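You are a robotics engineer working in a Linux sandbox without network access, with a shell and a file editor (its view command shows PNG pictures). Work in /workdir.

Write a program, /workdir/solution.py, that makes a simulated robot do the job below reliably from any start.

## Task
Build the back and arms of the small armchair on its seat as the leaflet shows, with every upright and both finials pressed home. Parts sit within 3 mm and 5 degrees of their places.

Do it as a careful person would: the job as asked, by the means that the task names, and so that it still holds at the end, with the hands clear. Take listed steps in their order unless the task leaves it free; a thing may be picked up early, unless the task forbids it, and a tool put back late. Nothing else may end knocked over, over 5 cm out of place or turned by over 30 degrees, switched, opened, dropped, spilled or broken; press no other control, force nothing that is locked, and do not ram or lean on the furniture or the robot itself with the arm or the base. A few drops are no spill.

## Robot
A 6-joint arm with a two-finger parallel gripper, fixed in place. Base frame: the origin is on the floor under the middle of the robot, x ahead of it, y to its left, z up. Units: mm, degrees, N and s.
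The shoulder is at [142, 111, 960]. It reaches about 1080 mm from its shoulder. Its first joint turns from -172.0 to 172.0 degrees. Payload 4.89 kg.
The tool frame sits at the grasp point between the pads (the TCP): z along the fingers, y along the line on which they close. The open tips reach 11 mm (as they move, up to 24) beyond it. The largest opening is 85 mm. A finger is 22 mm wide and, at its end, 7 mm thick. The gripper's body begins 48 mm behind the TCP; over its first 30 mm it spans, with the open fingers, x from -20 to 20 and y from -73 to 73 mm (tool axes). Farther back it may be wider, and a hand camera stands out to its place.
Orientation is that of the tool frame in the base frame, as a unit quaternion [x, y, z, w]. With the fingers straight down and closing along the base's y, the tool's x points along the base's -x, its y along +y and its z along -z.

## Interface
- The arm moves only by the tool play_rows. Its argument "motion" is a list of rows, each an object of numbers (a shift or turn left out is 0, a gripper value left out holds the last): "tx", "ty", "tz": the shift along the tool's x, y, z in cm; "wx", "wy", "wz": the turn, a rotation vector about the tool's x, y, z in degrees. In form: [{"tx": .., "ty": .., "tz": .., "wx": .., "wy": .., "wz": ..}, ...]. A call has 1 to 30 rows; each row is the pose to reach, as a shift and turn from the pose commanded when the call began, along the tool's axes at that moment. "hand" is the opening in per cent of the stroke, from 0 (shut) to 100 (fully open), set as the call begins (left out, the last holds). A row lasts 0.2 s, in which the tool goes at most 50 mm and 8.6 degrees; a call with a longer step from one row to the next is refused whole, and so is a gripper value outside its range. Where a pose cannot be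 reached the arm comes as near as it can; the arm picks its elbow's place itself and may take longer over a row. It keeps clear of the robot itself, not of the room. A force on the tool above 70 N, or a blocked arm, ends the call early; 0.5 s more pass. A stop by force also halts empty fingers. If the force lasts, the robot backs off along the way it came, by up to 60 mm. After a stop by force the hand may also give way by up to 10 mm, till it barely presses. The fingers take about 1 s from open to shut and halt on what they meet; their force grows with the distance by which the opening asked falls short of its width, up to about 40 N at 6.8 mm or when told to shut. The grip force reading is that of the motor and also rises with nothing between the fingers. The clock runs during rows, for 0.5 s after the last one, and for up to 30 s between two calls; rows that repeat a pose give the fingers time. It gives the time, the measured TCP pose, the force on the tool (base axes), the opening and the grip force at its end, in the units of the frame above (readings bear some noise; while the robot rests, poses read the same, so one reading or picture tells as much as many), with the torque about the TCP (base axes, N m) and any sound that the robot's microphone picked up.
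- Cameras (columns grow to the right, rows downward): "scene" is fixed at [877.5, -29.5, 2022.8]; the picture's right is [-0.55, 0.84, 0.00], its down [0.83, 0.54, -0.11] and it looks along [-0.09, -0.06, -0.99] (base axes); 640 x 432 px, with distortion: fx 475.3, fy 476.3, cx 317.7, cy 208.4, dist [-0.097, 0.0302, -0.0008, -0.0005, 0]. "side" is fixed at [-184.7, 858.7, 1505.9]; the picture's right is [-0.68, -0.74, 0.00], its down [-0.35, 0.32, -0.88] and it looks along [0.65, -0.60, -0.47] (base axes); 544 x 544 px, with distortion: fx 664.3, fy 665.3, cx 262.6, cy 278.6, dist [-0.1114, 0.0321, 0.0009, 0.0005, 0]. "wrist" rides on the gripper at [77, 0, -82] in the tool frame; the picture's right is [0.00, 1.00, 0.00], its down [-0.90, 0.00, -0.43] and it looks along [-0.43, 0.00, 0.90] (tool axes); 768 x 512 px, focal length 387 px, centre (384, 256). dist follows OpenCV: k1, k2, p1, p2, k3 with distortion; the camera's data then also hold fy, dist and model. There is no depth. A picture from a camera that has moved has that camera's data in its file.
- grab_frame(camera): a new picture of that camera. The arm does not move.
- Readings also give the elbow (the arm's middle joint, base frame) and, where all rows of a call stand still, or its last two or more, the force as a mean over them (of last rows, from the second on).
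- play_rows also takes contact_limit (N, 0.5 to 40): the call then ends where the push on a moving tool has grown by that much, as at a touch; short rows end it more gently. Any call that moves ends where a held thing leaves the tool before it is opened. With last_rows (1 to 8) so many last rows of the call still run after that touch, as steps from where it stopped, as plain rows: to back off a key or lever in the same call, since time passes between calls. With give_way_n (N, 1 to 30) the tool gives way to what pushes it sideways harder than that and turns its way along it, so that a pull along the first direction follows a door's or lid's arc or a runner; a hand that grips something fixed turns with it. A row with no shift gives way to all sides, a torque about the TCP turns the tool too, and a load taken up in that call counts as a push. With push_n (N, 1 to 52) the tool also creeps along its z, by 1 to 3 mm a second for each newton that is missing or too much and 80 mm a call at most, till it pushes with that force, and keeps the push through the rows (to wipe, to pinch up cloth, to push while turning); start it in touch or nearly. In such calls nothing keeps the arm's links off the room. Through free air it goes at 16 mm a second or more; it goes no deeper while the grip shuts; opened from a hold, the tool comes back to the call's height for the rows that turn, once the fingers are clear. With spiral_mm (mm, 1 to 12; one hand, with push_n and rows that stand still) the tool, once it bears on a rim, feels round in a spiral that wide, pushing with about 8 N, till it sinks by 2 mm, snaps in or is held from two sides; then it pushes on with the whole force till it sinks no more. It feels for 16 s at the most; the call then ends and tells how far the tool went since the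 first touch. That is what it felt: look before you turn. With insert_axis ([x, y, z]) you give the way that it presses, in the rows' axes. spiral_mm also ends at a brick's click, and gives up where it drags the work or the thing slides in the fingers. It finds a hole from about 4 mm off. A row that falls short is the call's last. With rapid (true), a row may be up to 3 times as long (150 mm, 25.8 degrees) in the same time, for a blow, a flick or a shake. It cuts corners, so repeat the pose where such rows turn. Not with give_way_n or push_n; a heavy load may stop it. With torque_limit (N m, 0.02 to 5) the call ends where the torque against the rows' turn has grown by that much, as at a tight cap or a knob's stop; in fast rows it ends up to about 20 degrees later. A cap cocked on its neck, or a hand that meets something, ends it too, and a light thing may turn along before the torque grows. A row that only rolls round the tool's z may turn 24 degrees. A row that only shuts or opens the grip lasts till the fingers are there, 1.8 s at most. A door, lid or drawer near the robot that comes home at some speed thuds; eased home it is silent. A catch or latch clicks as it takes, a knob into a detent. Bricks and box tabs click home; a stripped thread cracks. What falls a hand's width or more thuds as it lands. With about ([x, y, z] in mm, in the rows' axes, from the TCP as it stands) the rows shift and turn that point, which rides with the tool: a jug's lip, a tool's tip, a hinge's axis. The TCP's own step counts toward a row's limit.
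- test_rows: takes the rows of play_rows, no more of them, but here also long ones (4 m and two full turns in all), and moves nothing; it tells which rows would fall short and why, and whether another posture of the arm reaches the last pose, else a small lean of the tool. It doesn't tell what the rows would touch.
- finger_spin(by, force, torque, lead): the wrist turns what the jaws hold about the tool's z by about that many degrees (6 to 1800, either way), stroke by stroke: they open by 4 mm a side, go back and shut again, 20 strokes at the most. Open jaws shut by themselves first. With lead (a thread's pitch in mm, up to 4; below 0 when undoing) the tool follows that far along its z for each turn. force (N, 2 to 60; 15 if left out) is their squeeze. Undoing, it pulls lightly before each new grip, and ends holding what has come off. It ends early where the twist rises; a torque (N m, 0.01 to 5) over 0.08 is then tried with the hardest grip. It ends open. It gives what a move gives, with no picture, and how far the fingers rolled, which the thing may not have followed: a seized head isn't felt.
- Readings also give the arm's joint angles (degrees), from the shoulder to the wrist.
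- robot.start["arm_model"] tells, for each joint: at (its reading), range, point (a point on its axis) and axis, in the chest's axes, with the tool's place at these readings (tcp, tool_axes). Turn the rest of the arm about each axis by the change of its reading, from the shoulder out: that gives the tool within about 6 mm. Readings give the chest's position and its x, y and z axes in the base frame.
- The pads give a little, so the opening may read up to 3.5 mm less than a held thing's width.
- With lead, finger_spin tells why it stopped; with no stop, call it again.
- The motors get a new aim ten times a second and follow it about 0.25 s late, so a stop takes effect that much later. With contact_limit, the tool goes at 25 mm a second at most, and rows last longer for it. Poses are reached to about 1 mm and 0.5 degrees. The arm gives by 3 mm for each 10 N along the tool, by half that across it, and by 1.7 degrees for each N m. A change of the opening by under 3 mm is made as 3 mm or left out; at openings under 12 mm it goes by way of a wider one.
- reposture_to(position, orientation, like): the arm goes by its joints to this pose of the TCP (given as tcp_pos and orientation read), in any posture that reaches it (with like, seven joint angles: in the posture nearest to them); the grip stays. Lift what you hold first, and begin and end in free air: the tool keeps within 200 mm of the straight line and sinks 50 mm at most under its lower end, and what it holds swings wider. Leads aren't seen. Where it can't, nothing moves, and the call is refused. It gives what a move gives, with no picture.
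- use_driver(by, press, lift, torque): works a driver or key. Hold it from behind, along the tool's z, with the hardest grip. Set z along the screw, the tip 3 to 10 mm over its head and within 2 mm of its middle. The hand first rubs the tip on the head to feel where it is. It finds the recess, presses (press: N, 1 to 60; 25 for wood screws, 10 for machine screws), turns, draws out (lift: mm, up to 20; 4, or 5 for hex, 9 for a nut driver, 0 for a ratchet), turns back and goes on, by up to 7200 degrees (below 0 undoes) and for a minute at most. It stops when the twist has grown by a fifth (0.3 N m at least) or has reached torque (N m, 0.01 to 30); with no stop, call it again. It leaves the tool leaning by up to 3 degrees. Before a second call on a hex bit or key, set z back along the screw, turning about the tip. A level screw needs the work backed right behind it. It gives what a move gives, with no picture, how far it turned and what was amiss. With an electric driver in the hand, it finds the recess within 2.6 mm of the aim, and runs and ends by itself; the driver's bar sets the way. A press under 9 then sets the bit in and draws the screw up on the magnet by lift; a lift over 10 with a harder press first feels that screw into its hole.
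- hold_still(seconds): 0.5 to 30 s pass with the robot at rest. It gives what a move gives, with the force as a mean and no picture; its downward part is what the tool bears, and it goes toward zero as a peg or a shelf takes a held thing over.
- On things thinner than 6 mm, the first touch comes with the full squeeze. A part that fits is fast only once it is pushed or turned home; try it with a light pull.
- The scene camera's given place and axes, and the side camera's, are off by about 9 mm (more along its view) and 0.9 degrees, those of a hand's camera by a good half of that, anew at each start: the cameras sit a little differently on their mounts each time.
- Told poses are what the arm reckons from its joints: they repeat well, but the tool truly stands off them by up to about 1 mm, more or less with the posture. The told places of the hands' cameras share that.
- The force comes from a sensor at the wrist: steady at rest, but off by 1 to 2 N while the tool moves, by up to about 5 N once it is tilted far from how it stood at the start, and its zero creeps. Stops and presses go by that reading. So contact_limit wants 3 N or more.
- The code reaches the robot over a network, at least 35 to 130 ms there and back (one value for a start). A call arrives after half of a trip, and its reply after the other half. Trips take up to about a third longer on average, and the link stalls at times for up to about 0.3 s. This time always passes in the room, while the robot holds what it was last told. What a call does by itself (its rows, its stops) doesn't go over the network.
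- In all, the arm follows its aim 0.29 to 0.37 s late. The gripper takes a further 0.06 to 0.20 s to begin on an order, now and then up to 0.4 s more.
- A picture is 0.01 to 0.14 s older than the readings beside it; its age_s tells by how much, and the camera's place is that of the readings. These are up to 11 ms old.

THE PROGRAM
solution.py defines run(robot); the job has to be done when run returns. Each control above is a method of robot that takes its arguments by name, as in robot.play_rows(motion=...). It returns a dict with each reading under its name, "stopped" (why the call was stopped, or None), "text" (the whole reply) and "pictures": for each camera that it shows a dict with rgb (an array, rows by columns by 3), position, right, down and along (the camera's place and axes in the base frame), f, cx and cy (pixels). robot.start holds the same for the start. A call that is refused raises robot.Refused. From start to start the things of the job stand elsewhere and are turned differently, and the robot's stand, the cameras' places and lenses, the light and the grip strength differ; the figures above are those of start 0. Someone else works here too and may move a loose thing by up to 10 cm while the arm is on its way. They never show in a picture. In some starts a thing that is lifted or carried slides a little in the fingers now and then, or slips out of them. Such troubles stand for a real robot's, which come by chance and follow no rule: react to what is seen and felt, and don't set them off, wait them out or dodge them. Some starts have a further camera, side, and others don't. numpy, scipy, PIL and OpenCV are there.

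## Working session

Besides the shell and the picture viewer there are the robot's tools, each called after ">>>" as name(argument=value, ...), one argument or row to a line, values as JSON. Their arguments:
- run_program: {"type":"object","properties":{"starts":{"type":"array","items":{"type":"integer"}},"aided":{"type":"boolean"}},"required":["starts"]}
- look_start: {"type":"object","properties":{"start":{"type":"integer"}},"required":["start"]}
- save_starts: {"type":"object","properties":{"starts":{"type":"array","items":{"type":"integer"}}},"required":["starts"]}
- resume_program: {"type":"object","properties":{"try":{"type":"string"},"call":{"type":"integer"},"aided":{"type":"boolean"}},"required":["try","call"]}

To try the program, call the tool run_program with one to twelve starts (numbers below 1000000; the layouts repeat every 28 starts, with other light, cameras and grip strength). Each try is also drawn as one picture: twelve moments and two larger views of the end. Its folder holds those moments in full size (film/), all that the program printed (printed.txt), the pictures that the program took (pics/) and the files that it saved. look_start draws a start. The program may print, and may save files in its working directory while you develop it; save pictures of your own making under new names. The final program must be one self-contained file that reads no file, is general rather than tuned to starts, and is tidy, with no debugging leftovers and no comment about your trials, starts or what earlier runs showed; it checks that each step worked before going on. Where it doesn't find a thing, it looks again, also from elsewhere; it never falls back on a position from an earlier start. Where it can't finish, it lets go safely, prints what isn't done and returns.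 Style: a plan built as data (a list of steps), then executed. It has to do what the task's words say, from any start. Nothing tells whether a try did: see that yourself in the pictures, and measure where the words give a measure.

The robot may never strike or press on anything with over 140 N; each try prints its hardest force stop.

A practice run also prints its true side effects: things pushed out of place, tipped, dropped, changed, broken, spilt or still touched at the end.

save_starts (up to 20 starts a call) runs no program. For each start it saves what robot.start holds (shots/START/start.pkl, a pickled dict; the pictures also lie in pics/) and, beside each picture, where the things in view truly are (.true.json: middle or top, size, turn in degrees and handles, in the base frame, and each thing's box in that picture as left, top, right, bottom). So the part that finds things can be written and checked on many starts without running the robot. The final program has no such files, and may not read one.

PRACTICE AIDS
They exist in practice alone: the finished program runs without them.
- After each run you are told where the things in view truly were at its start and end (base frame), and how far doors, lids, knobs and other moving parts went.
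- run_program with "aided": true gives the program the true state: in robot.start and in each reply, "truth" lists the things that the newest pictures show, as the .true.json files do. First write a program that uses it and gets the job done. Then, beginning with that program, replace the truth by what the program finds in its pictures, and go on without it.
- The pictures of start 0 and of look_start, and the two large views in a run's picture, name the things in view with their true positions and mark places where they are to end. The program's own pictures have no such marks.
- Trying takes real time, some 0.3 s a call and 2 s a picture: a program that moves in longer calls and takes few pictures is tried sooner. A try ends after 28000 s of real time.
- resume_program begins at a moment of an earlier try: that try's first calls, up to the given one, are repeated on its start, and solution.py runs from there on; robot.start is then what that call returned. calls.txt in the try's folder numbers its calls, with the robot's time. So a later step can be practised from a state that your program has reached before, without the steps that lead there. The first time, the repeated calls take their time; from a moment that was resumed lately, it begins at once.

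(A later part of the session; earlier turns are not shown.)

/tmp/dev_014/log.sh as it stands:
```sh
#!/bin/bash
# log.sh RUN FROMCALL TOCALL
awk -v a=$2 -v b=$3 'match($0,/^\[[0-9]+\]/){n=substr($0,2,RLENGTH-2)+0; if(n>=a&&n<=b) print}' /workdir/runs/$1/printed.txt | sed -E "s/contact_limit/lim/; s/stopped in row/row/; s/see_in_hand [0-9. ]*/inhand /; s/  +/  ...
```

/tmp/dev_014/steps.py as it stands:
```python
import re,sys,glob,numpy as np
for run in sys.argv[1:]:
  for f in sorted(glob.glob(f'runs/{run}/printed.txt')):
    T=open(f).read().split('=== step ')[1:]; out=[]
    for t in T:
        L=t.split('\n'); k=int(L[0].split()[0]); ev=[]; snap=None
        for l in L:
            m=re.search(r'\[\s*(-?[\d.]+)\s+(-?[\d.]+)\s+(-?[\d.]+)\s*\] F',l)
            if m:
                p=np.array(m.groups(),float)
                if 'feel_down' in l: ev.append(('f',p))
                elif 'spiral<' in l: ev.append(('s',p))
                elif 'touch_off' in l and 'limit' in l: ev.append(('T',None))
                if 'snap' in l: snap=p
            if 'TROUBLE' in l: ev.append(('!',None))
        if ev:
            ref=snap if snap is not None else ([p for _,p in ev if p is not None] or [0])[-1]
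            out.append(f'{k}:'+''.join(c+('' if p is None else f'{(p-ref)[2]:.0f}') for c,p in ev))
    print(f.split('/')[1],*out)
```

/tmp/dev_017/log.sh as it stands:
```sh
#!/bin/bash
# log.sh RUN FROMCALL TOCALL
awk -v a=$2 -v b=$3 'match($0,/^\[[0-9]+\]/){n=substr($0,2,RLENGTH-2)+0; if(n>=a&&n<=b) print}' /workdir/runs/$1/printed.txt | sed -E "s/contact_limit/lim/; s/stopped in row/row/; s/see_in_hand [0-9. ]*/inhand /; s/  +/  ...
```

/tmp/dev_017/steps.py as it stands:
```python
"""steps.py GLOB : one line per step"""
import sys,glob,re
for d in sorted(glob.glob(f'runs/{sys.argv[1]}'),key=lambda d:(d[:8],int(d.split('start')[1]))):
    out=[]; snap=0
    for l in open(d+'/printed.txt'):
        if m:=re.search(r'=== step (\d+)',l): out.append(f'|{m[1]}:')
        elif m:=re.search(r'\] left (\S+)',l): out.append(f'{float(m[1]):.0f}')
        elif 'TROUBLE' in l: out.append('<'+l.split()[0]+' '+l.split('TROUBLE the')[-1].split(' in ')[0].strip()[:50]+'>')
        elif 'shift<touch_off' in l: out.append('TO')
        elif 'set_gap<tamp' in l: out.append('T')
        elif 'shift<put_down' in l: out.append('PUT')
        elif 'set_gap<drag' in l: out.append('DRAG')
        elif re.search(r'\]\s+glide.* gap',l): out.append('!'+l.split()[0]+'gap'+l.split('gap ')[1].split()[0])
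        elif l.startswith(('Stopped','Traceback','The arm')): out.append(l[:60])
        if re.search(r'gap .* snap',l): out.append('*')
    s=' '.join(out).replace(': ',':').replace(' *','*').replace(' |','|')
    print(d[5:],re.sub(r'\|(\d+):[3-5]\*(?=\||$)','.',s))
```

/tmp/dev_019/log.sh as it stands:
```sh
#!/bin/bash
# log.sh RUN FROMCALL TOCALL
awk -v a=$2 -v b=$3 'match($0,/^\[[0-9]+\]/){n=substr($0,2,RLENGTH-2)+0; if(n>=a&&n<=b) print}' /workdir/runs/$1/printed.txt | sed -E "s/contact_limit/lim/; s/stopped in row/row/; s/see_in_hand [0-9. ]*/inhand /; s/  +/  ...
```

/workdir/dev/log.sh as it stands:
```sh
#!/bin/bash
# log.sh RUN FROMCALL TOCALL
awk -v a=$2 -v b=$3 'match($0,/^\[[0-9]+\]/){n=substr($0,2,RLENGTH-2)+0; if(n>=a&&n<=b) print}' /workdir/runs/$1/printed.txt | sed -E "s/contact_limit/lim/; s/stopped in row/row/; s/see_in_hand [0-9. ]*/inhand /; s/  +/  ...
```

>>> run_program(
  starts=[28,35,39,44,47,49,50,51,31,33,37,38],
  aided=true,
)

```text
start 28: the program ran to its end; ended at 1444 s after 553 calls; force stops 0; side effects: none; picture: runs/023_start28/film.png
truly, at the start (base frame, mm): chair arm middle [840.0, -426.0, 749.0], turned -90.0 degrees; chair arm middle [857.0, -582.0, 749.0], turned -28.0 degrees; curved crest rail middle [788.0, 427.0, 761.0], turned 154.0 degrees; back post middle [856.0, 288.0, 883.0], turned -83.0 degrees; back post middle [863.0, 232.0, 883.0], turned -83.0 degrees; long spindle middle [801.0, 281.0, 863.0], turned -83.0 degrees; long spindle middle [807.0, 225.0, 863.0], turned -83.0 degrees; long spindle middle [745.0, 275.0, 863.0], turned -83.0 degrees; long spindle middle [751.0, 219.0, 863.0], turned -83.0 degrees; long spindle middle [693.0, 240.0, 863.0], turned -83.0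 degrees; arm stump middle [846.0, -279.0, 814.0], turned -96.0 degrees; arm stump middle [840.0, -335.0, 814.0], turned -96.0 degrees; short spindle middle [790.0, -274.0, 814.0], turned -96.0 degrees; short spindle middle [784.0, -330.0, 814.0], turned -96.0 degrees; ball finial middle [734.0, -268.0, 791.0], turned -96.0 degrees; ball finial middle [729.0, -324.0, 791.0], turned -96.0 degrees
truly, at the end (base frame, mm): chair arm middle [809.0, -170.0, 876.0], turned -90.0 degrees; chair arm middle [809.0, 70.0, 876.0], turned -90.0 degrees; curved crest rail middle [905.0, -50.0, 983.0], turned -90.0 degrees; back post middle [898.0, 70.0, 882.0], turned -139.0 degrees; back post middle [898.0, -170.0, 882.0], turned -114.0 degrees; long spindle middle [914.0, 26.0, 861.0], turned -153.0 degrees; long spindle middle [914.0, -126.0, 861.0], turned -110.0 degrees; long spindle middle [921.0, -12.0, 861.0], turned -111.0 degrees; long spindle middle [921.0, -88.0, 861.0], turned -48.0 degrees; long spindle middle [924.0, -50.0, 861.0], turned -108.0 degrees; arm stump middle [732.0, -170.0, 812.0], turned -90.0 degrees; arm stump middle [732.0, 70.0, 812.0], turned -67.0 degrees; short spindle middle [815.0, -170.0, 813.0], turned -88.0 degrees; short spindle middle [815.0, 70.0, 812.0], turned -67.0 degrees; ball finial middle [898.0, -170.0, 1020.0], turned -107.0 degrees; ball finial middle [898.0, 70.0, 1020.0], turned -66.0 degrees
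s_in  [ 889.1   69.6 1031.8] F [ 5.4  0.6 15.7] M0.37 gap 26.5 26.8  snap 
[548]    shift<relax<press  [ 889.7   69.5 1031.8] F [5.  0.6 7.9] M0.49 gap 26.5 27.3   
[549]    shift<relax<press  [ 889.8   69.6 1031.8] F [ 3.2 -1.9  3. ] M0.48 gap 26.5 26.8   
[550]    set_gap<let_go<press_in {'hand': 45.9} [ 890.    70.6 1032. ] F [3.2 0.4 1.7] M0.52 gap 38.9 0.1   
.                                                                                                                                                                                                                                                                                                                                                                                                                                                                                                                                                                                                                                                                                                                            
.                                                                                                                                                                                                                                                                                                                                                                                                                                                                                                                                                                                                                                                                                                                            
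.                                                                                                                                                                                                                                                                                                                                                                                                                                                                                                                                                                                                                                                                                                                            
calls 553 real 1447 cpu 70

start 35: the program ran to its end; ended at 1492 s after 611 calls; force stops 0; side effects: none; picture: runs/023_start35/film.png
truly, at the start (base frame, mm): chair arm middle [791.0, -418.0, 749.0], turned -90.0 degrees; chair arm middle [791.0, -499.0, 749.0], turned -86.0 degrees; curved crest rail middle [916.0, 348.0, 761.0], turned -176.0 degrees; back post middle [885.0, 219.0, 883.0], turned -92.0 degrees; back post middle [883.0, 163.0, 883.0], turned -92.0 degrees; long spindle middle [829.0, 222.0, 863.0], turned -92.0 degrees; long spindle middle [827.0, 166.0, 863.0], turned -92.0 degrees; long spindle middle [773.0, 224.0, 863.0], turned -92.0 degrees; long spindle middle [771.0, 168.0, 863.0], turned -92.0 degrees; long spindle middle [716.0, 198.0, 863.0], turned -92.0 degrees; arm stump middle [918.0, -288.0, 814.0], turned -95.0 degrees; arm stump middle [913.0, -344.0, 814.0], turned -95.0 degrees; short spindle middle [862.0, -284.0, 814.0], turned -95.0 degrees; short spindle middle [858.0, -339.0, 814.0], turned -95.0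 degrees; ball finial middle [807.0, -279.0, 791.0], turned -95.0 degrees; ball finial middle [802.0, -335.0, 791.0], turned -95.0 degrees
truly, at the end (base frame, mm): chair arm middle [809.0, -170.0, 877.0], turned -90.0 degrees; chair arm middle [809.0, 70.0, 876.0], turned -90.0 degrees; curved crest rail middle [905.0, -50.0, 983.0], turned -90.0 degrees; back post middle [898.0, 70.0, 882.0], turned -142.0 degrees; back post middle [898.0, -170.0, 882.0], turned -71.0 degrees; long spindle middle [914.0, 26.0, 861.0], turned -107.0 degrees; long spindle middle [914.0, -126.0, 861.0], turned -54.0 degrees; long spindle middle [922.0, -12.0, 861.0], turned -115.0 degrees; long spindle middle [921.0, -88.0, 861.0], turned -52.0 degrees; long spindle middle [924.0, -50.0, 861.0], turned -112.0 degrees; arm stump middle [732.0, -170.0, 812.0], turned -91.0 degrees; arm stump middle [732.0, 70.0, 812.0], turned -67.0 degrees; short spindle middle [815.0, -170.0, 813.0], turned -88.0 degrees; short spindle middle [815.0, 70.0, 812.0], turned -66.0 degrees; ball finial middle [898.0, -170.0, 1020.0], turned -101.0 degrees; ball finial middle [898.0, 70.0, 1020.0], turned -81.0 degrees
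[ 889.6   70.9 1032.4] F [ 1.3 -0.3 15.4] M0.13 gap 26.2 36.7  snap 
[606]    shift<relax<press  [ 890.1   70.8 1032.4] F [ 0.8 -0.1  5.8] M0.09 gap 26.2 36.3   
[607]    shift<relax<press  [ 890.3   70.7 1032.4] F [-1.9  0.   2.8] M0.08 gap 26.2 36.6   
[608]    set_gap<let_go<press_in {'hand': 45.9} [ 890.3   70.8 1031.5] F [-0.3 -0.3  0.5] M0.11 gap 39.5 0.0   
.                                                                                                                                                                                                                                                                                                                                                                                                                                                                                                                                                                                                                                                                                                                            
.                                                                                                                                                                                                                                                                                                                                                                                                                                                                                                                                                                                                                                                                                                                            
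.                                                                                                                                                                                                                                                                                                                                                                                                                                                                                                                                                                                                                                                                                                                            
calls 611 real 1605 cpu 56

start 39: the program ran to its end; ended at 1473 s after 580 calls; force stops 0; side effects: none; picture: runs/023_start39/film.png
truly, at the start (base frame, mm): chair arm middle [857.0, -545.0, 749.0], turned -91.0 degrees; chair arm middle [876.0, -677.0, 749.0], turned -47.0 degrees; curved crest rail middle [910.0, 290.0, 761.0], turned 175.0 degrees; back post middle [870.0, 149.0, 883.0], turned -88.0 degrees; back post middle [871.0, 93.0, 883.0], turned -88.0 degrees; long spindle middle [814.0, 148.0, 863.0], turned -88.0 degrees; long spindle middle [815.0, 92.0, 863.0], turned -88.0 degrees; long spindle middle [758.0, 146.0, 863.0], turned -88.0 degrees; long spindle middle [759.0, 90.0, 863.0], turned -88.0 degrees; long spindle middle [703.0, 117.0, 863.0], turned -88.0 degrees; arm stump middle [849.0, -372.0, 814.0], turned -79.0 degrees; arm stump middle [859.0, -427.0, 814.0], turned -79.0 degrees; short spindle middle [794.0, -382.0, 814.0], turned -79.0 degrees; short spindle middle [804.0, -437.0, 814.0], turned -79.0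 degrees; ball finial middle [739.0, -393.0, 791.0], turned -79.0 degrees; ball finial middle [749.0, -448.0, 791.0], turned -79.0 degrees
truly, at the end (base frame, mm): chair arm middle [809.0, -270.0, 876.0], turned -90.0 degrees; chair arm middle [809.0, -30.0, 876.0], turned -90.0 degrees; curved crest rail middle [905.0, -150.0, 983.0], turned -90.0 degrees; back post middle [898.0, -30.0, 882.0], turned -136.0 degrees; back post middle [898.0, -270.0, 882.0], turned -69.0 degrees; long spindle middle [914.0, -74.0, 861.0], turned -145.0 degrees; long spindle middle [914.0, -226.0, 861.0], turned -96.0 degrees; long spindle middle [921.0, -112.0, 861.0], turned -109.0 degrees; long spindle middle [921.0, -188.0, 861.0], turned -89.0 degrees; long spindle middle [924.0, -150.0, 861.0], turned -109.0 degrees; arm stump middle [732.0, -270.0, 812.0], turned -75.0 degrees; arm stump middle [732.0, -30.0, 812.0], turned -53.0 degrees; short spindle middle [815.0, -270.0, 812.0], turned -71.0 degrees; short spindle middle [815.0, -30.0, 812.0], turned -61.0 degrees; ball finial middle [898.0, -270.0, 1020.0], turned -31.0 degrees; ball finial middle [898.0, -30.0, 1020.0], turned -108.0 degrees
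s_in  [ 894.6  -23.3 1031.6] F [ 1.7  0.5 16.2] M0.23 gap 25.9 40.1  snap 
[575]    shift<relax<press  [ 894.8  -23.4 1031.6] F [-1.9  0.6  6.4] M0.15 gap 25.9 39.9   
[576]    shift<relax<press  [ 894.8  -23.4 1031.6] F [1.3 0.8 3.2] M0.14 gap 25.9 39.7   
[577]    set_gap<let_go<press_in {'hand': 45.9} [ 894.9  -23.4 1031.7] F [0.8 0.8 1. ] M0.14 gap 39.2 0.1   
.                                                                                                                                                                                                                                                                                                                                                                                                                                                                                                                                                                                                                                                                                                                            
.                                                                                                                                                                                                                                                                                                                                                                                                                                                                                                                                                                                                                                                                                                                            
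.                                                                                                                                                                                                                                                                                                                                                                                                                                                                                                                                                                                                                                                                                                                            
calls 580 real 1586 cpu 52

start 44: the program ran to its end; ended at 1576 s after 622 calls; force stops 0; side effects: none; picture: runs/023_start44/film.png
truly, at the start (base frame, mm): chair arm middle [866.0, -533.0, 749.0], turned -88.0 degrees; chair arm middle [747.0, -677.0, 749.0], turned -39.0 degrees; curved crest rail middle [814.0, 292.0, 761.0], turned -176.0 degrees; back post middle [899.0, 128.0, 883.0], turned -94.0 degrees; back post middle [895.0, 72.0, 883.0], turned -94.0 degrees; long spindle middle [843.0, 132.0, 863.0], turned -94.0 degrees; long spindle middle [839.0, 77.0, 863.0], turned -94.0 degrees; long spindle middle [787.0, 137.0, 863.0], turned -94.0 degrees; long spindle middle [783.0, 81.0, 863.0], turned -94.0 degrees; long spindle middle [729.0, 113.0, 863.0], turned -94.0 degrees; arm stump middle [813.0, -352.0, 814.0], turned -70.0 degrees; arm stump middle [832.0, -405.0, 814.0], turned -70.0 degrees; short spindle middle [760.0, -372.0, 814.0], turned -70.0 degrees; short spindle middle [780.0, -424.0, 814.0], turned -70.0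 degrees; ball finial middle [708.0, -392.0, 791.0], turned -70.0 degrees; ball finial middle [727.0, -444.0, 791.0], turned -70.0 degrees
truly, at the end (base frame, mm): chair arm middle [808.0, -30.0, 876.0], turned -90.0 degrees; chair arm middle [808.0, -271.0, 876.0], turned -90.0 degrees; curved crest rail middle [905.0, -151.0, 983.0], turned -90.0 degrees; back post middle [898.0, -31.0, 882.0], turned -141.0 degrees; back post middle [897.0, -271.0, 882.0], turned -111.0 degrees; long spindle middle [913.0, -75.0, 861.0], turned -150.0 degrees; long spindle middle [913.0, -227.0, 861.0], turned -102.0 degrees; long spindle middle [921.0, -113.0, 861.0], turned -113.0 degrees; long spindle middle [921.0, -189.0, 861.0], turned -94.0 degrees; long spindle middle [923.0, -151.0, 861.0], turned -114.0 degrees; arm stump middle [731.0, -271.0, 812.0], turned -67.0 degrees; arm stump middle [732.0, -30.0, 812.0], turned -46.0 degrees; short spindle middle [814.0, -271.0, 812.0], turned -69.0 degrees; short spindle middle [814.0, -30.0, 812.0], turned -61.0 degrees; ball finial middle [898.0, -271.0, 1020.0], turned -65.0 degrees; ball finial middle [898.0, -31.0, 1020.0], turned -53.0 degrees
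n  [ 891.9  -30.7 1031.5] F [ 0.4 -0.5 16.8] M0.09 gap 26.4 28.4  snap 
[617]    shift<relax<press  [ 892.2  -30.6 1031.5] F [ 0.2 -0.3  7.2] M0.15 gap 26.4 29.0   
[618]    shift<relax<press  [ 892.2  -30.6 1031.5] F [0.7 1.8 3.3] M0.20 gap 26.4 28.8   
[619]    set_gap<let_go<press_in {'hand': 45.9} [ 892.1  -31.  1031.1] F [ 0.1 -0.3  1.7] M0.14 gap 38.7 0.0   
.                                                                                                                                                                                                                                                                                                                                                                                                                                                                                                                                                                                                                                                                                                                            
.                                                                                                                                                                                                                                                                                                                                                                                                                                                                                                                                                                                                                                                                                                                            
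.                                                                                                                                                                                                                                                                                                                                                                                                                                                                                                                                                                                                                                                                                                                            
calls 622 real 1588 cpu 45

start 47: the program ran to its end; ended at 1288 s after 521 calls; force stops 0; side effects: none; picture: runs/023_start47/film.png
truly, at the start (base frame, mm): chair arm middle [816.0, -372.0, 749.0], turned -92.0 degrees; chair arm middle [930.0, -464.0, 749.0], turned -91.0 degrees; curved crest rail middle [808.0, 427.0, 761.0], turned -170.0 degrees; back post middle [884.0, 295.0, 883.0], turned -88.0 degrees; back post middle [886.0, 239.0, 883.0], turned -88.0 degrees; long spindle middle [828.0, 294.0, 863.0], turned -88.0 degrees; long spindle middle [830.0, 238.0, 863.0], turned -88.0 degrees; long spindle middle [772.0, 292.0, 863.0], turned -88.0 degrees; long spindle middle [774.0, 236.0, 863.0], turned -88.0 degrees; long spindle middle [717.0, 262.0, 863.0], turned -88.0 degrees; arm stump middle [800.0, -245.0, 814.0], turned -96.0 degrees; arm stump middle [794.0, -301.0, 814.0], turned -96.0 degrees; short spindle middle [745.0, -239.0, 814.0], turned -96.0 degrees; short spindle middle [739.0, -295.0, 814.0], turned -96.0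 degrees; ball finial middle [689.0, -234.0, 791.0], turned -96.0 degrees; ball finial middle [683.0, -289.0, 791.0], turned -96.0 degrees
truly, at the end (base frame, mm): chair arm middle [759.0, -120.0, 877.0], turned -90.0 degrees; chair arm middle [758.0, 120.0, 876.0], turned -90.0 degrees; curved crest rail middle [855.0, 1.0, 983.0], turned -90.0 degrees; back post middle [847.0, 121.0, 882.0], turned -139.0 degrees; back post middle [848.0, -120.0, 882.0], turned -113.0 degrees; long spindle middle [863.0, 77.0, 861.0], turned -158.0 degrees; long spindle middle [864.0, -75.0, 861.0], turned -106.0 degrees; long spindle middle [871.0, 39.0, 861.0], turned -117.0 degrees; long spindle middle [871.0, -38.0, 862.0], turned -49.0 degrees; long spindle middle [874.0, 1.0, 861.0], turned -109.0 degrees; arm stump middle [682.0, -120.0, 813.0], turned -88.0 degrees; arm stump middle [681.0, 120.0, 812.0], turned -63.0 degrees; short spindle middle [765.0, -120.0, 813.0], turned -86.0 degrees; short spindle middle [764.0, 120.0, 812.0], turned -63.0 degrees; ball finial middle [848.0, -120.0, 1020.0], turned -52.0 degrees; ball finial middle [847.0, 120.0, 1020.0], turned -63.0 degrees
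[ 839.5  119.3 1032.4] F [ 2.6  1.  14.9] M0.23 gap 26.4 22.5  snap 
[517]    shift<relax<press  [ 840.1  119.  1032.1] F [ 1.1 -0.2  5.4] M0.16 gap 26.4 22.7   
[518]    shift<relax<press  [ 840.4  119.  1032.1] F [ 0.5 -0.3  1.6] M0.13 gap 26.4 22.8   
[519]    set_gap<let_go<press_in {'hand': 45.9} [ 840.5  118.9 1032.2] F [-1.  -0.5  0.8] M0.09 gap 38.9 0.0   
.                                                                                                                                                                                                                                                                                                                                                                                                                                                                                                                                                                                                                                                                                                                            
.                                                                                                                                                                                                                                                                                                                                                                                                                                                                                                                                                                                                                                                                                                                            
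.                                                                                                                                                                                                                                                                                                                                                                                                                                                                                                                                                                                                                                                                                                                            
calls 521 real 1308 cpu 41

start 49: the program ran to its end; ended at 985 s after 358 calls; force stops 0; side effects: armchair holder long tipped; picture: runs/023_start49/film.png
truly, at the start (base frame, mm): chair arm middle [777.0, -458.0, 749.0], turned -90.0 degrees; chair arm middle [884.0, -642.0, 749.0], turned 89.0 degrees; curved crest rail middle [888.0, 337.0, 761.0], turned -149.0 degrees; back post middle [951.0, 191.0, 883.0], turned -91.0 degrees; back post middle [950.0, 135.0, 883.0], turned -91.0 degrees; long spindle middle [895.0, 192.0, 863.0], turned -91.0 degrees; long spindle middle [894.0, 136.0, 863.0], turned -91.0 degrees; long spindle middle [839.0, 193.0, 863.0], turned -91.0 degrees; long spindle middle [838.0, 137.0, 863.0], turned -91.0 degrees; long spindle middle [783.0, 166.0, 863.0], turned -91.0 degrees; arm stump middle [873.0, -319.0, 814.0], turned -84.0 degrees; arm stump middle [879.0, -374.0, 814.0], turned -84.0 degrees; short spindle middle [817.0, -324.0, 814.0], turned -84.0 degrees; short spindle middle [823.0, -380.0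, 814.0], turned -84.0 degrees; ball finial middle [762.0, -330.0, 791.0], turned -84.0 degrees; ball finial middle [768.0, -386.0, 791.0], turned -84.0 degrees
truly, at the end (base frame, mm): chair arm middle [777.0, -458.0, 749.0], turned -90.0 degrees; chair arm middle [720.0, -600.0, 749.0], turned -42.0 degrees; curved crest rail middle [764.0, 318.0, 761.0], turned 54.0 degrees; back post middle [970.0, 363.0, 757.0], turned 154.0 degrees; back post middle [985.0, 390.0, 768.0], turned -114.0 degrees; long spindle middle [913.0, -23.0, 861.0], turned -170.0 degrees; long spindle middle [914.0, -176.0, 861.0], turned -57.0 degrees; long spindle middle [921.0, -61.0, 861.0], turned -159.0 degrees; long spindle middle [922.0, -138.0, 861.0], turned -95.0 degrees; long spindle middle [924.0, -100.0, 861.0], turned -111.0 degrees; arm stump middle [873.0, -319.0, 814.0], turned -84.0 degrees; arm stump middle [879.0, -374.0, 814.0], turned -84.0 degrees; short spindle middle [817.0, -324.0, 814.0], turned -84.0 degrees; short spindle middle [823.0, -380.0, 814.0], turned -84.0 degrees; ball finial middle [762.0, -330.0, 791.0], turned -84.0 degrees; ball finial middle [768.0, -386.0, 791.0], turned -84.0 degrees
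   0. ] 0.35 
[357] TROUBLE the short rack isn't to be seen in take_stock<carry_out<_carry2<run
Stopped, as the short rack isn't to be seen. Not done: press in back post, press in back post, press in short spindle, press in short spindle, press in arm stump, press in arm stump, put on chair arm, put on chair arm, put on crest rail, press on finial, press on finial.
.                                                                                                                                                                                                                                                                                                                                                                                                                                                                                                                                                                                                                                                                                                                            
.                                                                                                                                                                                                                                                                                                                                                                                                                                                                                                                                                                                                                                                                                                                            
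.                                                                                                                                                                                                                                                                                                                                                                                                                                                                                                                                                                                                                                                                                                                            
calls 358 real 849 cpu 74

start 50: the program ran to its end; ended at 1638 s after 649 calls; force stops 0; side effects: none; picture: runs/023_start50/film.png
truly, at the start (base frame, mm): chair arm middle [873.0, -450.0, 749.0], turned -94.0 degrees; chair arm middle [825.0, -574.0, 749.0], turned 111.0 degrees; curved crest rail middle [923.0, 296.0, 761.0], turned -167.0 degrees; back post middle [867.0, 187.0, 883.0], turned -89.0 degrees; back post middle [867.0, 131.0, 883.0], turned -89.0 degrees; long spindle middle [811.0, 186.0, 863.0], turned -89.0 degrees; long spindle middle [811.0, 130.0, 863.0], turned -89.0 degrees; long spindle middle [755.0, 186.0, 863.0], turned -89.0 degrees; long spindle middle [755.0, 130.0, 863.0], turned -89.0 degrees; long spindle middle [699.0, 157.0, 863.0], turned -89.0 degrees; arm stump middle [918.0, -310.0, 814.0], turned -84.0 degrees; arm stump middle [923.0, -366.0, 814.0], turned -84.0 degrees; short spindle middle [862.0, -316.0, 814.0], turned -84.0 degrees; short spindle middle [867.0, -372.0, 814.0], turned -84.0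 degrees; ball finial middle [806.0, -321.0, 791.0], turned -84.0 degrees; ball finial middle [812.0, -377.0, 791.0], turned -84.0 degrees
truly, at the end (base frame, mm): chair arm middle [808.0, 21.0, 876.0], turned -90.0 degrees; chair arm middle [810.0, -220.0, 876.0], turned -90.0 degrees; curved crest rail middle [905.0, -99.0, 983.0], turned -90.0 degrees; back post middle [898.0, 21.0, 882.0], turned -131.0 degrees; back post middle [899.0, -219.0, 882.0], turned -66.0 degrees; long spindle middle [913.0, -23.0, 861.0], turned -106.0 degrees; long spindle middle [914.0, -175.0, 861.0], turned -58.0 degrees; long spindle middle [921.0, -61.0, 861.0], turned -113.0 degrees; long spindle middle [922.0, -137.0, 861.0], turned -44.0 degrees; long spindle middle [924.0, -99.0, 861.0], turned -111.0 degrees; arm stump middle [733.0, -220.0, 812.0], turned -96.0 degrees; arm stump middle [732.0, 20.0, 812.0], turned -60.0 degrees; short spindle middle [816.0, -220.0, 812.0], turned -79.0 degrees; short spindle middle [815.0, 21.0, 812.0], turned -58.0 degrees; ball finial middle [898.0, 21.0, 1020.0], turned -76.0 degrees; ball finial middle [899.0, -219.0, 1020.0], turned -102.0 degrees
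[ 888.1   20.  1031.2] F [ 5.1 -3.5 13.5] M0.09 gap 26.5 23.0  snap 
[644]    shift<relax<press  [ 888.5   20.  1031.2] F [ 3.5 -0.5  4.9] M0.11 gap 26.5 22.6   
[645]    shift<relax<press  [ 888.7   20.2 1031.4] F [ 3.2 -0.5  1.9] M0.12 gap 26.5 22.7   
[646]    set_gap<let_go<press_in {'hand': 45.9} [ 888.7   20.2 1031.4] F [ 2.5  0.3 -0.7] M0.19 gap 38.8 0.1   
.                                                                                                                                                                                                                                                                                                                                                                                                                                                                                                                                                                                                                                                                                                                            
.                                                                                                                                                                                                                                                                                                                                                                                                                                                                                                                                                                                                                                                                                                                            
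.                                                                                                                                                                                                                                                                                                                                                                                                                                                                                                                                                                                                                                                                                                                            
calls 649 real 1740 cpu 48

start 51: the program ran to its end; ended at 1308 s after 545 calls; force stops 0; side effects: none; picture: runs/023_start51/film.png
truly, at the start (base frame, mm): chair arm middle [771.0, -449.0, 749.0], turned -86.0 degrees; chair arm middle [691.0, -575.0, 749.0], turned 111.0 degrees; curved crest rail middle [809.0, 388.0, 761.0], turned -14.0 degrees; back post middle [728.0, 232.0, 883.0], turned -91.0 degrees; back post middle [727.0, 176.0, 883.0], turned -91.0 degrees; long spindle middle [672.0, 233.0, 863.0], turned -91.0 degrees; long spindle middle [671.0, 178.0, 863.0], turned -91.0 degrees; long spindle middle [616.0, 235.0, 863.0], turned -91.0 degrees; long spindle middle [615.0, 179.0, 863.0], turned -91.0 degrees; long spindle middle [559.0, 208.0, 863.0], turned -91.0 degrees; arm stump middle [785.0, -277.0, 814.0], turned -89.0 degrees; arm stump middle [786.0, -333.0, 814.0], turned -89.0 degrees; short spindle middle [729.0, -279.0, 814.0], turned -89.0 degrees; short spindle middle [730.0, -335.0, 814.0], turned -89.0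 degrees; ball finial middle [673.0, -280.0, 791.0], turned -89.0 degrees; ball finial middle [674.0, -336.0, 791.0], turned -89.0 degrees
truly, at the end (base frame, mm): chair arm middle [659.0, -170.0, 876.0], turned -90.0 degrees; chair arm middle [658.0, 70.0, 876.0], turned -90.0 degrees; curved crest rail middle [755.0, -50.0, 983.0], turned -90.0 degrees; back post middle [748.0, 70.0, 882.0], turned -147.0 degrees; back post middle [748.0, -170.0, 882.0], turned -75.0 degrees; long spindle middle [763.0, 26.0, 861.0], turned -109.0 degrees; long spindle middle [764.0, -126.0, 862.0], turned -48.0 degrees; long spindle middle [771.0, -12.0, 861.0], turned -119.0 degrees; long spindle middle [771.0, -88.0, 861.0], turned -51.0 degrees; long spindle middle [774.0, -50.0, 861.0], turned -103.0 degrees; arm stump middle [582.0, -170.0, 813.0], turned -91.0 degrees; arm stump middle [582.0, 70.0, 812.0], turned -77.0 degrees; short spindle middle [665.0, -170.0, 812.0], turned -82.0 degrees; short spindle middle [665.0, 70.0, 812.0], turned -56.0 degrees; ball finial middle [748.0, -170.0, 1020.0], turned -97.0 degrees; ball finial middle [748.0, 70.0, 1020.0], turned -54.0 degrees
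n  [ 741.    69.5 1032. ] F [ 3.8  0.9 14.5] M0.18 gap 26.9 36.7  snap 
[541]    shift<relax<press  [ 741.6   69.4 1031.9] F [4.3 0.1 4. ] M0.15 gap 26.9 37.3   
[542]    shift<relax<press  [ 741.6   69.5 1031.9] F [ 0.8 -0.6  0.7] M0.08 gap 26.9 36.8   
[543]    set_gap<let_go<press_in {'hand': 45.9} [ 741.6   69.5 1031.9] F [ 0.2 -0.7 -0.2] M0.09 gap 38.8 0.1   
.                                                                                                                                                                                                                                                                                                                                                                                                                                                                                                                                                                                                                                                                                                                            
.                                                                                                                                                                                                                                                                                                                                                                                                                                                                                                                                                                                                                                                                                                                            
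.                                                                                                                                                                                                                                                                                                                                                                                                                                                                                                                                                                                                                                                                                                                            
calls 545 real 1276 cpu 37

start 31: the program ran to its end; ended at 1292 s after 505 calls; force stops 0; side effects: none; picture: runs/023_start31/film.png
truly, at the start (base frame, mm): chair arm middle [762.0, -448.0, 749.0], turned -101.0 degrees; chair arm middle [726.0, -608.0, 749.0], turned -71.0 degrees; curved crest rail middle [739.0, 421.0, 761.0], turned -29.0 degrees; back post middle [814.0, 276.0, 883.0], turned -79.0 degrees; back post middle [825.0, 222.0, 883.0], turned -79.0 degrees; long spindle middle [759.0, 266.0, 863.0], turned -79.0 degrees; long spindle middle [770.0, 211.0, 863.0], turned -79.0 degrees; long spindle middle [704.0, 255.0, 863.0], turned -79.0 degrees; long spindle middle [715.0, 200.0, 863.0], turned -79.0 degrees; long spindle middle [655.0, 216.0, 863.0], turned -79.0 degrees; arm stump middle [820.0, -261.0, 814.0], turned -76.0 degrees; arm stump middle [834.0, -315.0, 814.0], turned -76.0 degrees; short spindle middle [766.0, -275.0, 814.0], turned -76.0 degrees; short spindle middle [779.0, -329.0, 814.0], turned -76.0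 degrees; ball finial middle [712.0, -288.0, 791.0], turned -76.0 degrees; ball finial middle [725.0, -342.0, 791.0], turned -76.0 degrees
truly, at the end (base frame, mm): chair arm middle [660.0, -169.0, 876.0], turned -90.0 degrees; chair arm middle [652.0, 70.0, 908.0], turned -90.0 degrees; curved crest rail middle [739.0, 421.0, 761.0], turned -29.0 degrees; back post middle [758.0, 70.0, 882.0], turned -138.0 degrees; back post middle [749.0, -169.0, 882.0], turned -70.0 degrees; long spindle middle [766.0, 26.0, 862.0], turned -159.0 degrees; long spindle middle [765.0, -126.0, 861.0], turned -36.0 degrees; long spindle middle [774.0, -12.0, 861.0], turned -156.0 degrees; long spindle middle [773.0, -88.0, 861.0], turned -28.0 degrees; long spindle middle [776.0, -50.0, 861.0], turned -103.0 degrees; arm stump middle [583.0, -169.0, 813.0], turned -96.0 degrees; arm stump middle [584.0, 70.0, 812.0], turned -66.0 degrees; short spindle middle [666.0, -169.0, 812.0], turned -76.0 degrees; short spindle middle [668.0, 70.0, 812.0], turned -50.0 degrees; ball finial middle [712.0, -288.0, 791.0], turned -76.0 degrees; ball finial middle [725.0, -342.0, 791.0], turned -76.0 degrees
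0. ] yaw -29.0 tilt 0
[503] fit#56 thread chair arm moved [0.5 0.7 0.  0.  0.  0.3] share 0.28 yaw 0.5 true-fit [-6.9  0.1 31.8] yaw -90.0 tilt 21
[503] TROUBLE the chair arm doesn't show in its place in thread<carry_out<_carry2<run
Stopped, as the chair arm doesn't show in its place. Not done: put on chair arm, put on crest rail, press on finial, press on finial.
.                                                                                                                                                                                                                                                                                                                                                                                                                                                                                                                                                                                                                                                                                                                            
.                                                                                                                                                                                                                                                                                                                                                                                                                                                                                                                                                                                                                                                                                                                            
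.                                                                                                                                                                                                                                                                                                                                                                                                                                                                                                                                                                                                                                                                                                                            
calls 505 real 1232 cpu 46

start 33: the program ran to its end; ended at 339 s after 122 calls; force stops 0; side effects: armchair spindle4 on the floor; picture: runs/023_start33/film.png
truly, at the start (base frame, mm): chair arm middle [724.0, -345.0, 749.0], turned -92.0 degrees; chair arm middle [728.0, -467.0, 749.0], turned -95.0 degrees; curved crest rail middle [693.0, 484.0, 761.0], turned -169.0 degrees; back post middle [801.0, 364.0, 883.0], turned -95.0 degrees; back post middle [797.0, 308.0, 883.0], turned -95.0 degrees; long spindle middle [746.0, 368.0, 863.0], turned -95.0 degrees; long spindle middle [741.0, 312.0, 863.0], turned -95.0 degrees; long spindle middle [690.0, 373.0, 863.0], turned -95.0 degrees; long spindle middle [685.0, 317.0, 863.0], turned -95.0 degrees; long spindle middle [632.0, 350.0, 863.0], turned -95.0 degrees; arm stump middle [853.0, -197.0, 814.0], turned -90.0 degrees; arm stump middle [853.0, -253.0, 814.0], turned -90.0 degrees; short spindle middle [797.0, -197.0, 814.0], turned -90.0 degrees; short spindle middle [797.0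, -253.0, 814.0], turned -90.0 degrees; ball finial middle [741.0, -196.0, 791.0], turned -90.0 degrees; ball finial middle [741.0, -252.0, 791.0], turned -90.0 degrees
truly, at the end (base frame, mm): chair arm middle [724.0, -345.0, 749.0], turned -92.0 degrees; chair arm middle [728.0, -467.0, 749.0], turned -95.0 degrees; curved crest rail middle [693.0, 484.0, 761.0], turned -169.0 degrees; back post middle [801.0, 364.0, 883.0], turned -95.0 degrees; back post middle [797.0, 308.0, 883.0], turned -95.0 degrees; long spindle middle [746.0, 368.0, 863.0], turned -95.0 degrees; long spindle middle [741.0, 313.0, 863.0], turned -95.0 degrees; long spindle middle [690.0, 373.0, 863.0], turned -95.0 degrees; long spindle middle [436.0, 6.0, 7.0], turned 108.0 degrees; long spindle middle [822.0, 50.0, 861.0], turned -125.0 degrees; arm stump middle [853.0, -197.0, 814.0], turned -90.0 degrees; arm stump middle [853.0, -253.0, 814.0], turned -90.0 degrees; short spindle middle [797.0, -197.0, 814.0], turned -90.0 degrees; short spindle middle [797.0, -253.0, 814.0], turned -90.0 degrees; ball finial middle [741.0, -196.0, 791.0], turned -90.0 degrees; ball finial middle [741.0, -252.0, 791.0], turned -90.0 degrees
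Stopped, as the long spindle isn't where it was. Not done: press in long spindle, press in long spindle, press in long spindle, press in long spindle, press in back post, press in back post, press in short spindle, press in short spindle, press in arm stump, press in arm stump, put on chair arm, put on chair arm, put on crest rail, press on finial, press on finial.
.                                                                                                                                                                                                                                                                                                                                                                                                                                                                                                                                                                                                                                                                                                                            
.                                                                                                                                                                                                                                                                                                                                                                                                                                                                                                                                                                                                                                                                                                                            
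.                                                                                                                                                                                                                                                                                                                                                                                                                                                                                                                                                                                                                                                                                                                            
calls 122 real 329 cpu 41

start 37: the program ran to its end; ended at 1401 s after 571 calls; force stops 0; side effects: none; picture: runs/023_start37/film.png
truly, at the start (base frame, mm): chair arm middle [834.0, -371.0, 749.0], turned -89.0 degrees; chair arm middle [744.0, -503.0, 749.0], turned -105.0 degrees; curved crest rail middle [693.0, 441.0, 761.0], turned -179.0 degrees; back post middle [813.0, 316.0, 883.0], turned -85.0 degrees; back post middle [818.0, 261.0, 883.0], turned -85.0 degrees; long spindle middle [757.0, 312.0, 863.0], turned -85.0 degrees; long spindle middle [762.0, 256.0, 863.0], turned -85.0 degrees; long spindle middle [701.0, 307.0, 863.0], turned -85.0 degrees; long spindle middle [706.0, 251.0, 863.0], turned -85.0 degrees; long spindle middle [648.0, 275.0, 863.0], turned -85.0 degrees; arm stump middle [869.0, -233.0, 814.0], turned -88.0 degrees; arm stump middle [871.0, -289.0, 814.0], turned -88.0 degrees; short spindle middle [813.0, -235.0, 814.0], turned -88.0 degrees; short spindle middle [815.0, -291.0, 814.0], turned -88.0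 degrees; ball finial middle [757.0, -238.0, 791.0], turned -88.0 degrees; ball finial middle [759.0, -294.0, 791.0], turned -88.0 degrees
truly, at the end (base frame, mm): chair arm middle [709.0, 120.0, 876.0], turned -90.0 degrees; chair arm middle [709.0, -120.0, 876.0], turned -90.0 degrees; curved crest rail middle [805.0, 0.0, 983.0], turned -90.0 degrees; back post middle [798.0, 120.0, 882.0], turned -135.0 degrees; back post middle [798.0, -120.0, 882.0], turned -69.0 degrees; long spindle middle [814.0, 76.0, 861.0], turned -173.0 degrees; long spindle middle [814.0, -76.0, 862.0], turned -46.0 degrees; long spindle middle [821.0, 38.0, 861.0], turned -117.0 degrees; long spindle middle [821.0, -38.0, 861.0], turned -49.0 degrees; long spindle middle [824.0, 0.0, 861.0], turned -110.0 degrees; arm stump middle [632.0, -120.0, 812.0], turned -84.0 degrees; arm stump middle [632.0, 120.0, 812.0], turned -56.0 degrees; short spindle middle [715.0, -120.0, 812.0], turned -81.0 degrees; short spindle middle [715.0, 120.0, 812.0], turned -57.0 degrees; ball finial middle [798.0, 120.0, 1020.0], turned -94.0 degrees; ball finial middle [798.0, -120.0, 1020.0], turned -93.0 degrees
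[ 791.1  122.6 1032.9] F [ 0.2 -1.3 14.9] M0.30 gap 25.9 36.6  snap 
[567]    shift<relax<press  [ 791.3  122.6 1032.9] F [-1.  -1.1  4.5] M0.44 gap 25.9 36.9   
[568]    shift<relax<press  [ 791.3  122.6 1032.9] F [-1.2 -1.1 -0.5] M0.44 gap 25.9 37.0   
[569]    set_gap<let_go<press_in {'hand': 45.9} [ 791.3  122.6 1032.9] F [-1.3 -1.  -1.3] M0.27 gap 39.6 0.1   
.                                                                                                                                                                                                                                                                                                                                                                                                                                                                                                                                                                                                                                                                                                                            
.                                                                                                                                                                                                                                                                                                                                                                                                                                                                                                                                                                                                                                                                                                                            
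.                                                                                                                                                                                                                                                                                                                                                                                                                                                                                                                                                                                                                                                                                                                            
calls 571 real 1386 cpu 53

start 38: the program ran to its end; ended at 1310 s after 520 calls; force stops 0; side effects: none; picture: runs/023_start38/film.png
truly, at the start (base frame, mm): chair arm middle [743.0, -547.0, 749.0], turned -88.0 degrees; chair arm middle [651.0, -676.0, 749.0], turned -63.0 degrees; curved crest rail middle [800.0, 282.0, 761.0], turned -161.0 degrees; back post middle [842.0, 162.0, 883.0], turned -86.0 degrees; back post middle [846.0, 106.0, 883.0], turned -86.0 degrees; long spindle middle [786.0, 158.0, 863.0], turned -86.0 degrees; long spindle middle [790.0, 102.0, 863.0], turned -86.0 degrees; long spindle middle [730.0, 154.0, 863.0], turned -86.0 degrees; long spindle middle [734.0, 98.0, 863.0], turned -86.0 degrees; long spindle middle [676.0, 122.0, 863.0], turned -86.0 degrees; arm stump middle [758.0, -368.0, 814.0], turned -93.0 degrees; arm stump middle [755.0, -424.0, 814.0], turned -93.0 degrees; short spindle middle [702.0, -366.0, 814.0], turned -93.0 degrees; short spindle middle [699.0, -422.0, 814.0], turned -93.0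 degrees; ball finial middle [646.0, -363.0, 791.0], turned -93.0 degrees; ball finial middle [643.0, -419.0, 791.0], turned -93.0 degrees
truly, at the end (base frame, mm): chair arm middle [709.0, -270.0, 876.0], turned -90.0 degrees; chair arm middle [709.0, -30.0, 876.0], turned -90.0 degrees; curved crest rail middle [805.0, -150.0, 983.0], turned -90.0 degrees; back post middle [798.0, -30.0, 882.0], turned -136.0 degrees; back post middle [797.0, -270.0, 882.0], turned -110.0 degrees; long spindle middle [814.0, -74.0, 862.0], turned -159.0 degrees; long spindle middle [813.0, -226.0, 861.0], turned -96.0 degrees; long spindle middle [821.0, -112.0, 861.0], turned -158.0 degrees; long spindle middle [821.0, -188.0, 861.0], turned -88.0 degrees; long spindle middle [824.0, -150.0, 861.0], turned -109.0 degrees; arm stump middle [632.0, -270.0, 812.0], turned -91.0 degrees; arm stump middle [632.0, -30.0, 812.0], turned -65.0 degrees; short spindle middle [715.0, -270.0, 812.0], turned -86.0 degrees; short spindle middle [715.0, -30.0, 812.0], turned -62.0 degrees; ball finial middle [798.0, -270.0, 1020.0], turned -122.0 degrees; ball finial middle [798.0, -30.0, 1020.0], turned -83.0 degrees
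ress_in  [ 791.   -26.3 1032.5] F [ 1.1  0.1 16.2] M0.17 gap 26.7 37.1  snap 
[516]    shift<relax<press  [ 791.2  -26.4 1032.6] F [0.3 0.5 5.7] M0.15 gap 26.7 36.8   
[517]    shift<relax<press  [ 791.2  -26.4 1032.6] F [0.7 0.5 2.5] M0.11 gap 26.7 37.4   
[518]    set_gap<let_go<press_in {'hand': 45.9} [ 791.   -26.4 1032.3] F [0.5 0.6 0.2] M0.07 gap 38.7 0.1   
.                                                                                                                                                                                                                                                                                                                                                                                                                                                                                                                                                                                                                                                                                                                            
.                                                                                                                                                                                                                                                                                                                                                                                                                                                                                                                                                                                                                                                                                                                            
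.                                                                                                                                                                                                                                                                                                                                                                                                                                                                                                                                                                                                                                                                                                                            
calls 520 real 1274 cpu 39
```

```bash
cd /workdir; python dev/steps.py '023_*' | cut -c1-520
```

```text
023_start28 |0:|1:|2:13 4*...|6:11*..|9:13 4*|10:11*|11:11*|12:11*|13:(-0.4,0.4) L-10 1|14:(-1.4,1.9) DRAG DRAG L-10 -0|15:(-0.2,0.) (1.,1.2) PUT PUT L-10 -0|16:(-0.9,0.4) 1*|17:(-2.,-0.2) 1*
023_start31 |0:|1:|2:11*|3:13 4*|4:14 4*|5:11*|6:11*|7:11*|8:11*|9:14 14 13 4*|10:11*|11:14 4*|12:14 4*|13:(0.5,-0.3) L-16 -2|14:(0.6,-0.) ![456]gap38.8 L-16 19 L-148 2 <[473] chair arm doesn't show> <[479] chair arm doesn't show> <[485] chair arm doesn't show> <[491] chair arm doesn't show> <[497] chair arm doesn't show> <[503] chair arm doesn't show> Stopped, as the chair arm doesn't show in its place. Not don
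023_start33 |0:|1:|2:14 4*|3:![74]gap11.9 ![75]gap12.5 ![76]gap11.6 <[76] hand was stopped> ![82]gap0.0 <[82] hand was stopped> ![84]gap0.0 <[93] long spindle isn't where it was seen> <[102] long spindle isn't where it was> <[112] long spindle isn't where it was seen> <[121] long spindle isn't where it was> Stopped, as the long spindle isn't where it was. Not done:p
023_start35 |0:|1:|2:11*|3:6*.|5:14 14 14 14 4*|6:13 4*|7:19 11*.|9:14 4*|10:11*.|12:14 4*|13:(-0.4,0.) <[400] chair arm has slid> PUT PUT (-0.1,-0.3) L-13 1|14:(-0.9,0.4) L1 L-8 1|15:(-1.6,0.5) (0.1,0.2) PUT PUT L-10 0|16:(-0.2,0.6) 0*|17:(-0.8,0.6) 1*
023_start37 |0:|1:.|3:11*|4:13 4*|5:13 4*|6:10*.|8:13 7*|9:11*|10:10*|11:11*|12:10*|13:(-0.9,0.) ![392]gap5.5 <[392] hand was stopped> (-1.1,0.1) L-11 0|14:(-1.2,0.9) L-10 -0|15:(-0.9,-0.1) (-0.2,-0.3) L-12 0|16:(-1.7,0.7) 0*|17:(-0.7,0.8) 0*
023_start38 |0:|1:.|3:13 4*|4:10*|5:13 4*|6:14 4*|7:11*..|10:13 4*|11:11*|12:13 4*|13:(-0.4,0.6) L-16 -3|14:(-0.5,0.9) L-11 -0|15:(-0.7,0.4) (-0.1,0.8) L-11 0|16:(-1.1,0.6) 1*|17:(-1.3,0.6) 1*
023_start39 |0:|1:|2:11*|3:13 4*|4:13 4*|5:10*|6:13 4*.|8:11*.|10:13 4*|11:13 5*|12:10*|13:(-0.8,0.7) L-9 1|14:(0.5,-0.) DRAG DRAG DRAG L-9 -0|15:(-0.4,-0.7) (-0.1,-0.6) PUT PUT L-10 -0|16:(-0.8,-1.2) 1*|17:(-0.8,0.3 s0.61) 0*
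023_start44 |0:|1:PUT PUT|2:13 4*.|4:6*|5:11*|6:14 13 13*|7:11*|8:11*|9:6*|10:13 4*..|13:(-0.2,0.1) DRAG DRAG DRAG L-11 0|14:(0.1,-0.5) L-9 -0|15:(-1.9,-0.6) (-2.4,2.1) ![502]gap32.4 <[502] hand was stopped> (-1.7,-0.4) (-2.2,2.) L-9 0|16:(-3.1,-0.7) 1*|17:(-1.5,-0.7) 0*
023_start47 |0:|1:|2:13 4*|3:14 4*....|8:11*|9:14 13 5*|10:13 4*.|12:11*|13:(-0.8,-0.1) L-10 1|14:(-0.6,-0.3) L-10 0|15:(-0.9,-0.4) (-0.8,-0.1) L-11 1|16:(-1.4,0.3) 1*|17:(-1.6,0.3) 1*
023_start49 |0:|1:PUT PUT PUT PUT|2:13*|3:13 4*|4:13*|5:14 4*.|7:![256]gap16.8 ![257]gap10.0 ![258]gap10.0 <[258] hand was stopped> <[260] back post doesn't sit right> PUT PUT <[293] short rack isn't to be seen> <[309] short rack isn't to be seen> <[325] short rack isn't to be seen> <[341] short rack isn't to be seen> <[357] short rack isn't to be seen> Stopped, as the short rack isn't to be seen. Not done:press
023_start50 |0:|1:PUT PUT...|5:13 4*|6:TO 5*|7:11*|8:11*.|10:13 4*|11:10*.|13:(-0.1,1.1) ![425]gap51.2 <[425] hand was stopped> (-0.2,0.9) PUT PUT L-12 1|14:(-0.5,-0.1) L-11 0|15:(-0.,2.3) (-1.4,0.3) PUT PUT L-9 3|16:(-0.5,2.2) 0*|17:(-1.7,0.9) 1*
023_start51 |0:|1:.|3:13 4*|4:14 13 15 4*..|7:13 4*|8:11*.|10:14 14 12*|11:14 4*|12:14 4*|13:(-1.6,0.3) L-10 1|14:(-0.6,0.1) L-10 1|15:(-0.,0.4) (-0.8,0.7) L-12 1|16:(-1.4,-0.2) 1*|17:(-2.3,-0.5) 1*
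```

```bash
cd /workdir; dev/log.sh 023_start33 60 100 200 | grep -v " find "
```

```text
[60] set_gap<let_go hand: 31.8 [814.3 50.2 815.2] F [1.9 -0.9 2.4] M0.40 gap 26.7 0.1 
[61] === step 3 press in long spindle t=157
[63] fit#8 locate 0.77 0.77 tall rack moved [0. 0.5 0. 0. 0. -0.1] share 0.77 yaw -4.8 
[64] set_gap<take<fetch hand: 31.8 [684.1 245.1 1021.8] F [0.6 -0.6 1.9] M0.12 gap 26.7 0.2 
[66] fit#9 confirm long spindle moved [-0.3 -0.3 0. 0. 0. -0.] share 0.88 yaw 27.1 true-fit [0.9 -1.4 0.7] yaw -95.0 tilt 0
[70] set_gap<take<fetch hand: 0.0 [677.2 314.9 819.8] F [1.5 -1. 2.3] M0.36 gap 14.5 40.5 
[71] shift<lift<take lim: 6 [677.2 315.3 864.2] F [1.4 -0.7 1.9] M0.35 gap 14.5 40.6 
[74] glide<travel<enter [697.7 4.2 909.5] F [0.8 -0.7 3.6] M0.40 gap 11.9 40.6 
[75] glide<travel<enter [816.5 7.2 911.1] F [-3. 0.1 10.] M0.92 gap 12.5 41.0 
[76] glide<travel<enter lim: 8 [817.5 7.2 911.9] F [-0.8 -0.4 7.2] M0.52 gap 11.6 40.9 row 1: touch 
[76] TROUBLE the hand was row 1: the force on the tool changed by as much as was asked; the commanded pose now lies on the rows line, as far along as the tool got in glide<travel<enter
[77] set_gap<free_hand hand: 0.0 [817. 7.3 911.9] F [-1.5 -0.4 7.6] M0.66 gap 11.6 41.0 
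[78] fit#10 inhand long spindle moved [-0.3 0.7 0. 0.1 0.2 -0.] share 0.63 yaw 66.1 true-fit [-6.3 -12.9 -77.4] yaw -74.0 tilt 3
[79] shift<lift<set_back lim: 6 [817. 6.2 912.] F [0.5 -0.8 4.8] M0.31 gap 11.3 41.1 
[82] glide<travel<put_down [573.2 -73.4 876.9] F [0.4 0.1 1.1] M0.07 gap 0.0 33.3 row 15: the held thing left the tool; the commanded pose is now the measured one 
[82] TROUBLE the hand was row 15: the held thing left the tool; the commanded pose is now the measured one in glide<travel<put_down<set_back
[83] set_gap<free_hand hand: 0.0 [573.2 -73.4 876.9] F [0.2 -0.1 1.] M0.04 gap 0.0 33.6 
[84] glide<travel<overviews [450.5 -0.4 1130.3] F [0.4 -0.1 -0.3] M0.08 gap 0.0 32.4 thud, thud 
[93] TROUBLE the long spindle isnt where it was seen in locate<outer<fetch
[93] fit#11 locate 0.51 0.43 long spindle moved [1.1 1.1 -18.9 -1.3 -0. -0.] share 0.51 yaw 91.3 true-fit [190.2 14.1 117.] yaw -95.0 tilt 0
[98] fit#12 locate 0.59 0.55 long spindle moved [1.1 -0.8 -19.3 -1.6 -0. -0.] share 0.59 yaw 91.6 true-fit [191.6 13.6 117.] yaw -95.0 tilt 0
[99] set_gap<take<fetch hand: 31.8 [431.4 289.8 978.4] F [0.4 0.3 1.8] M0.21 gap 26.7 0.1 
```

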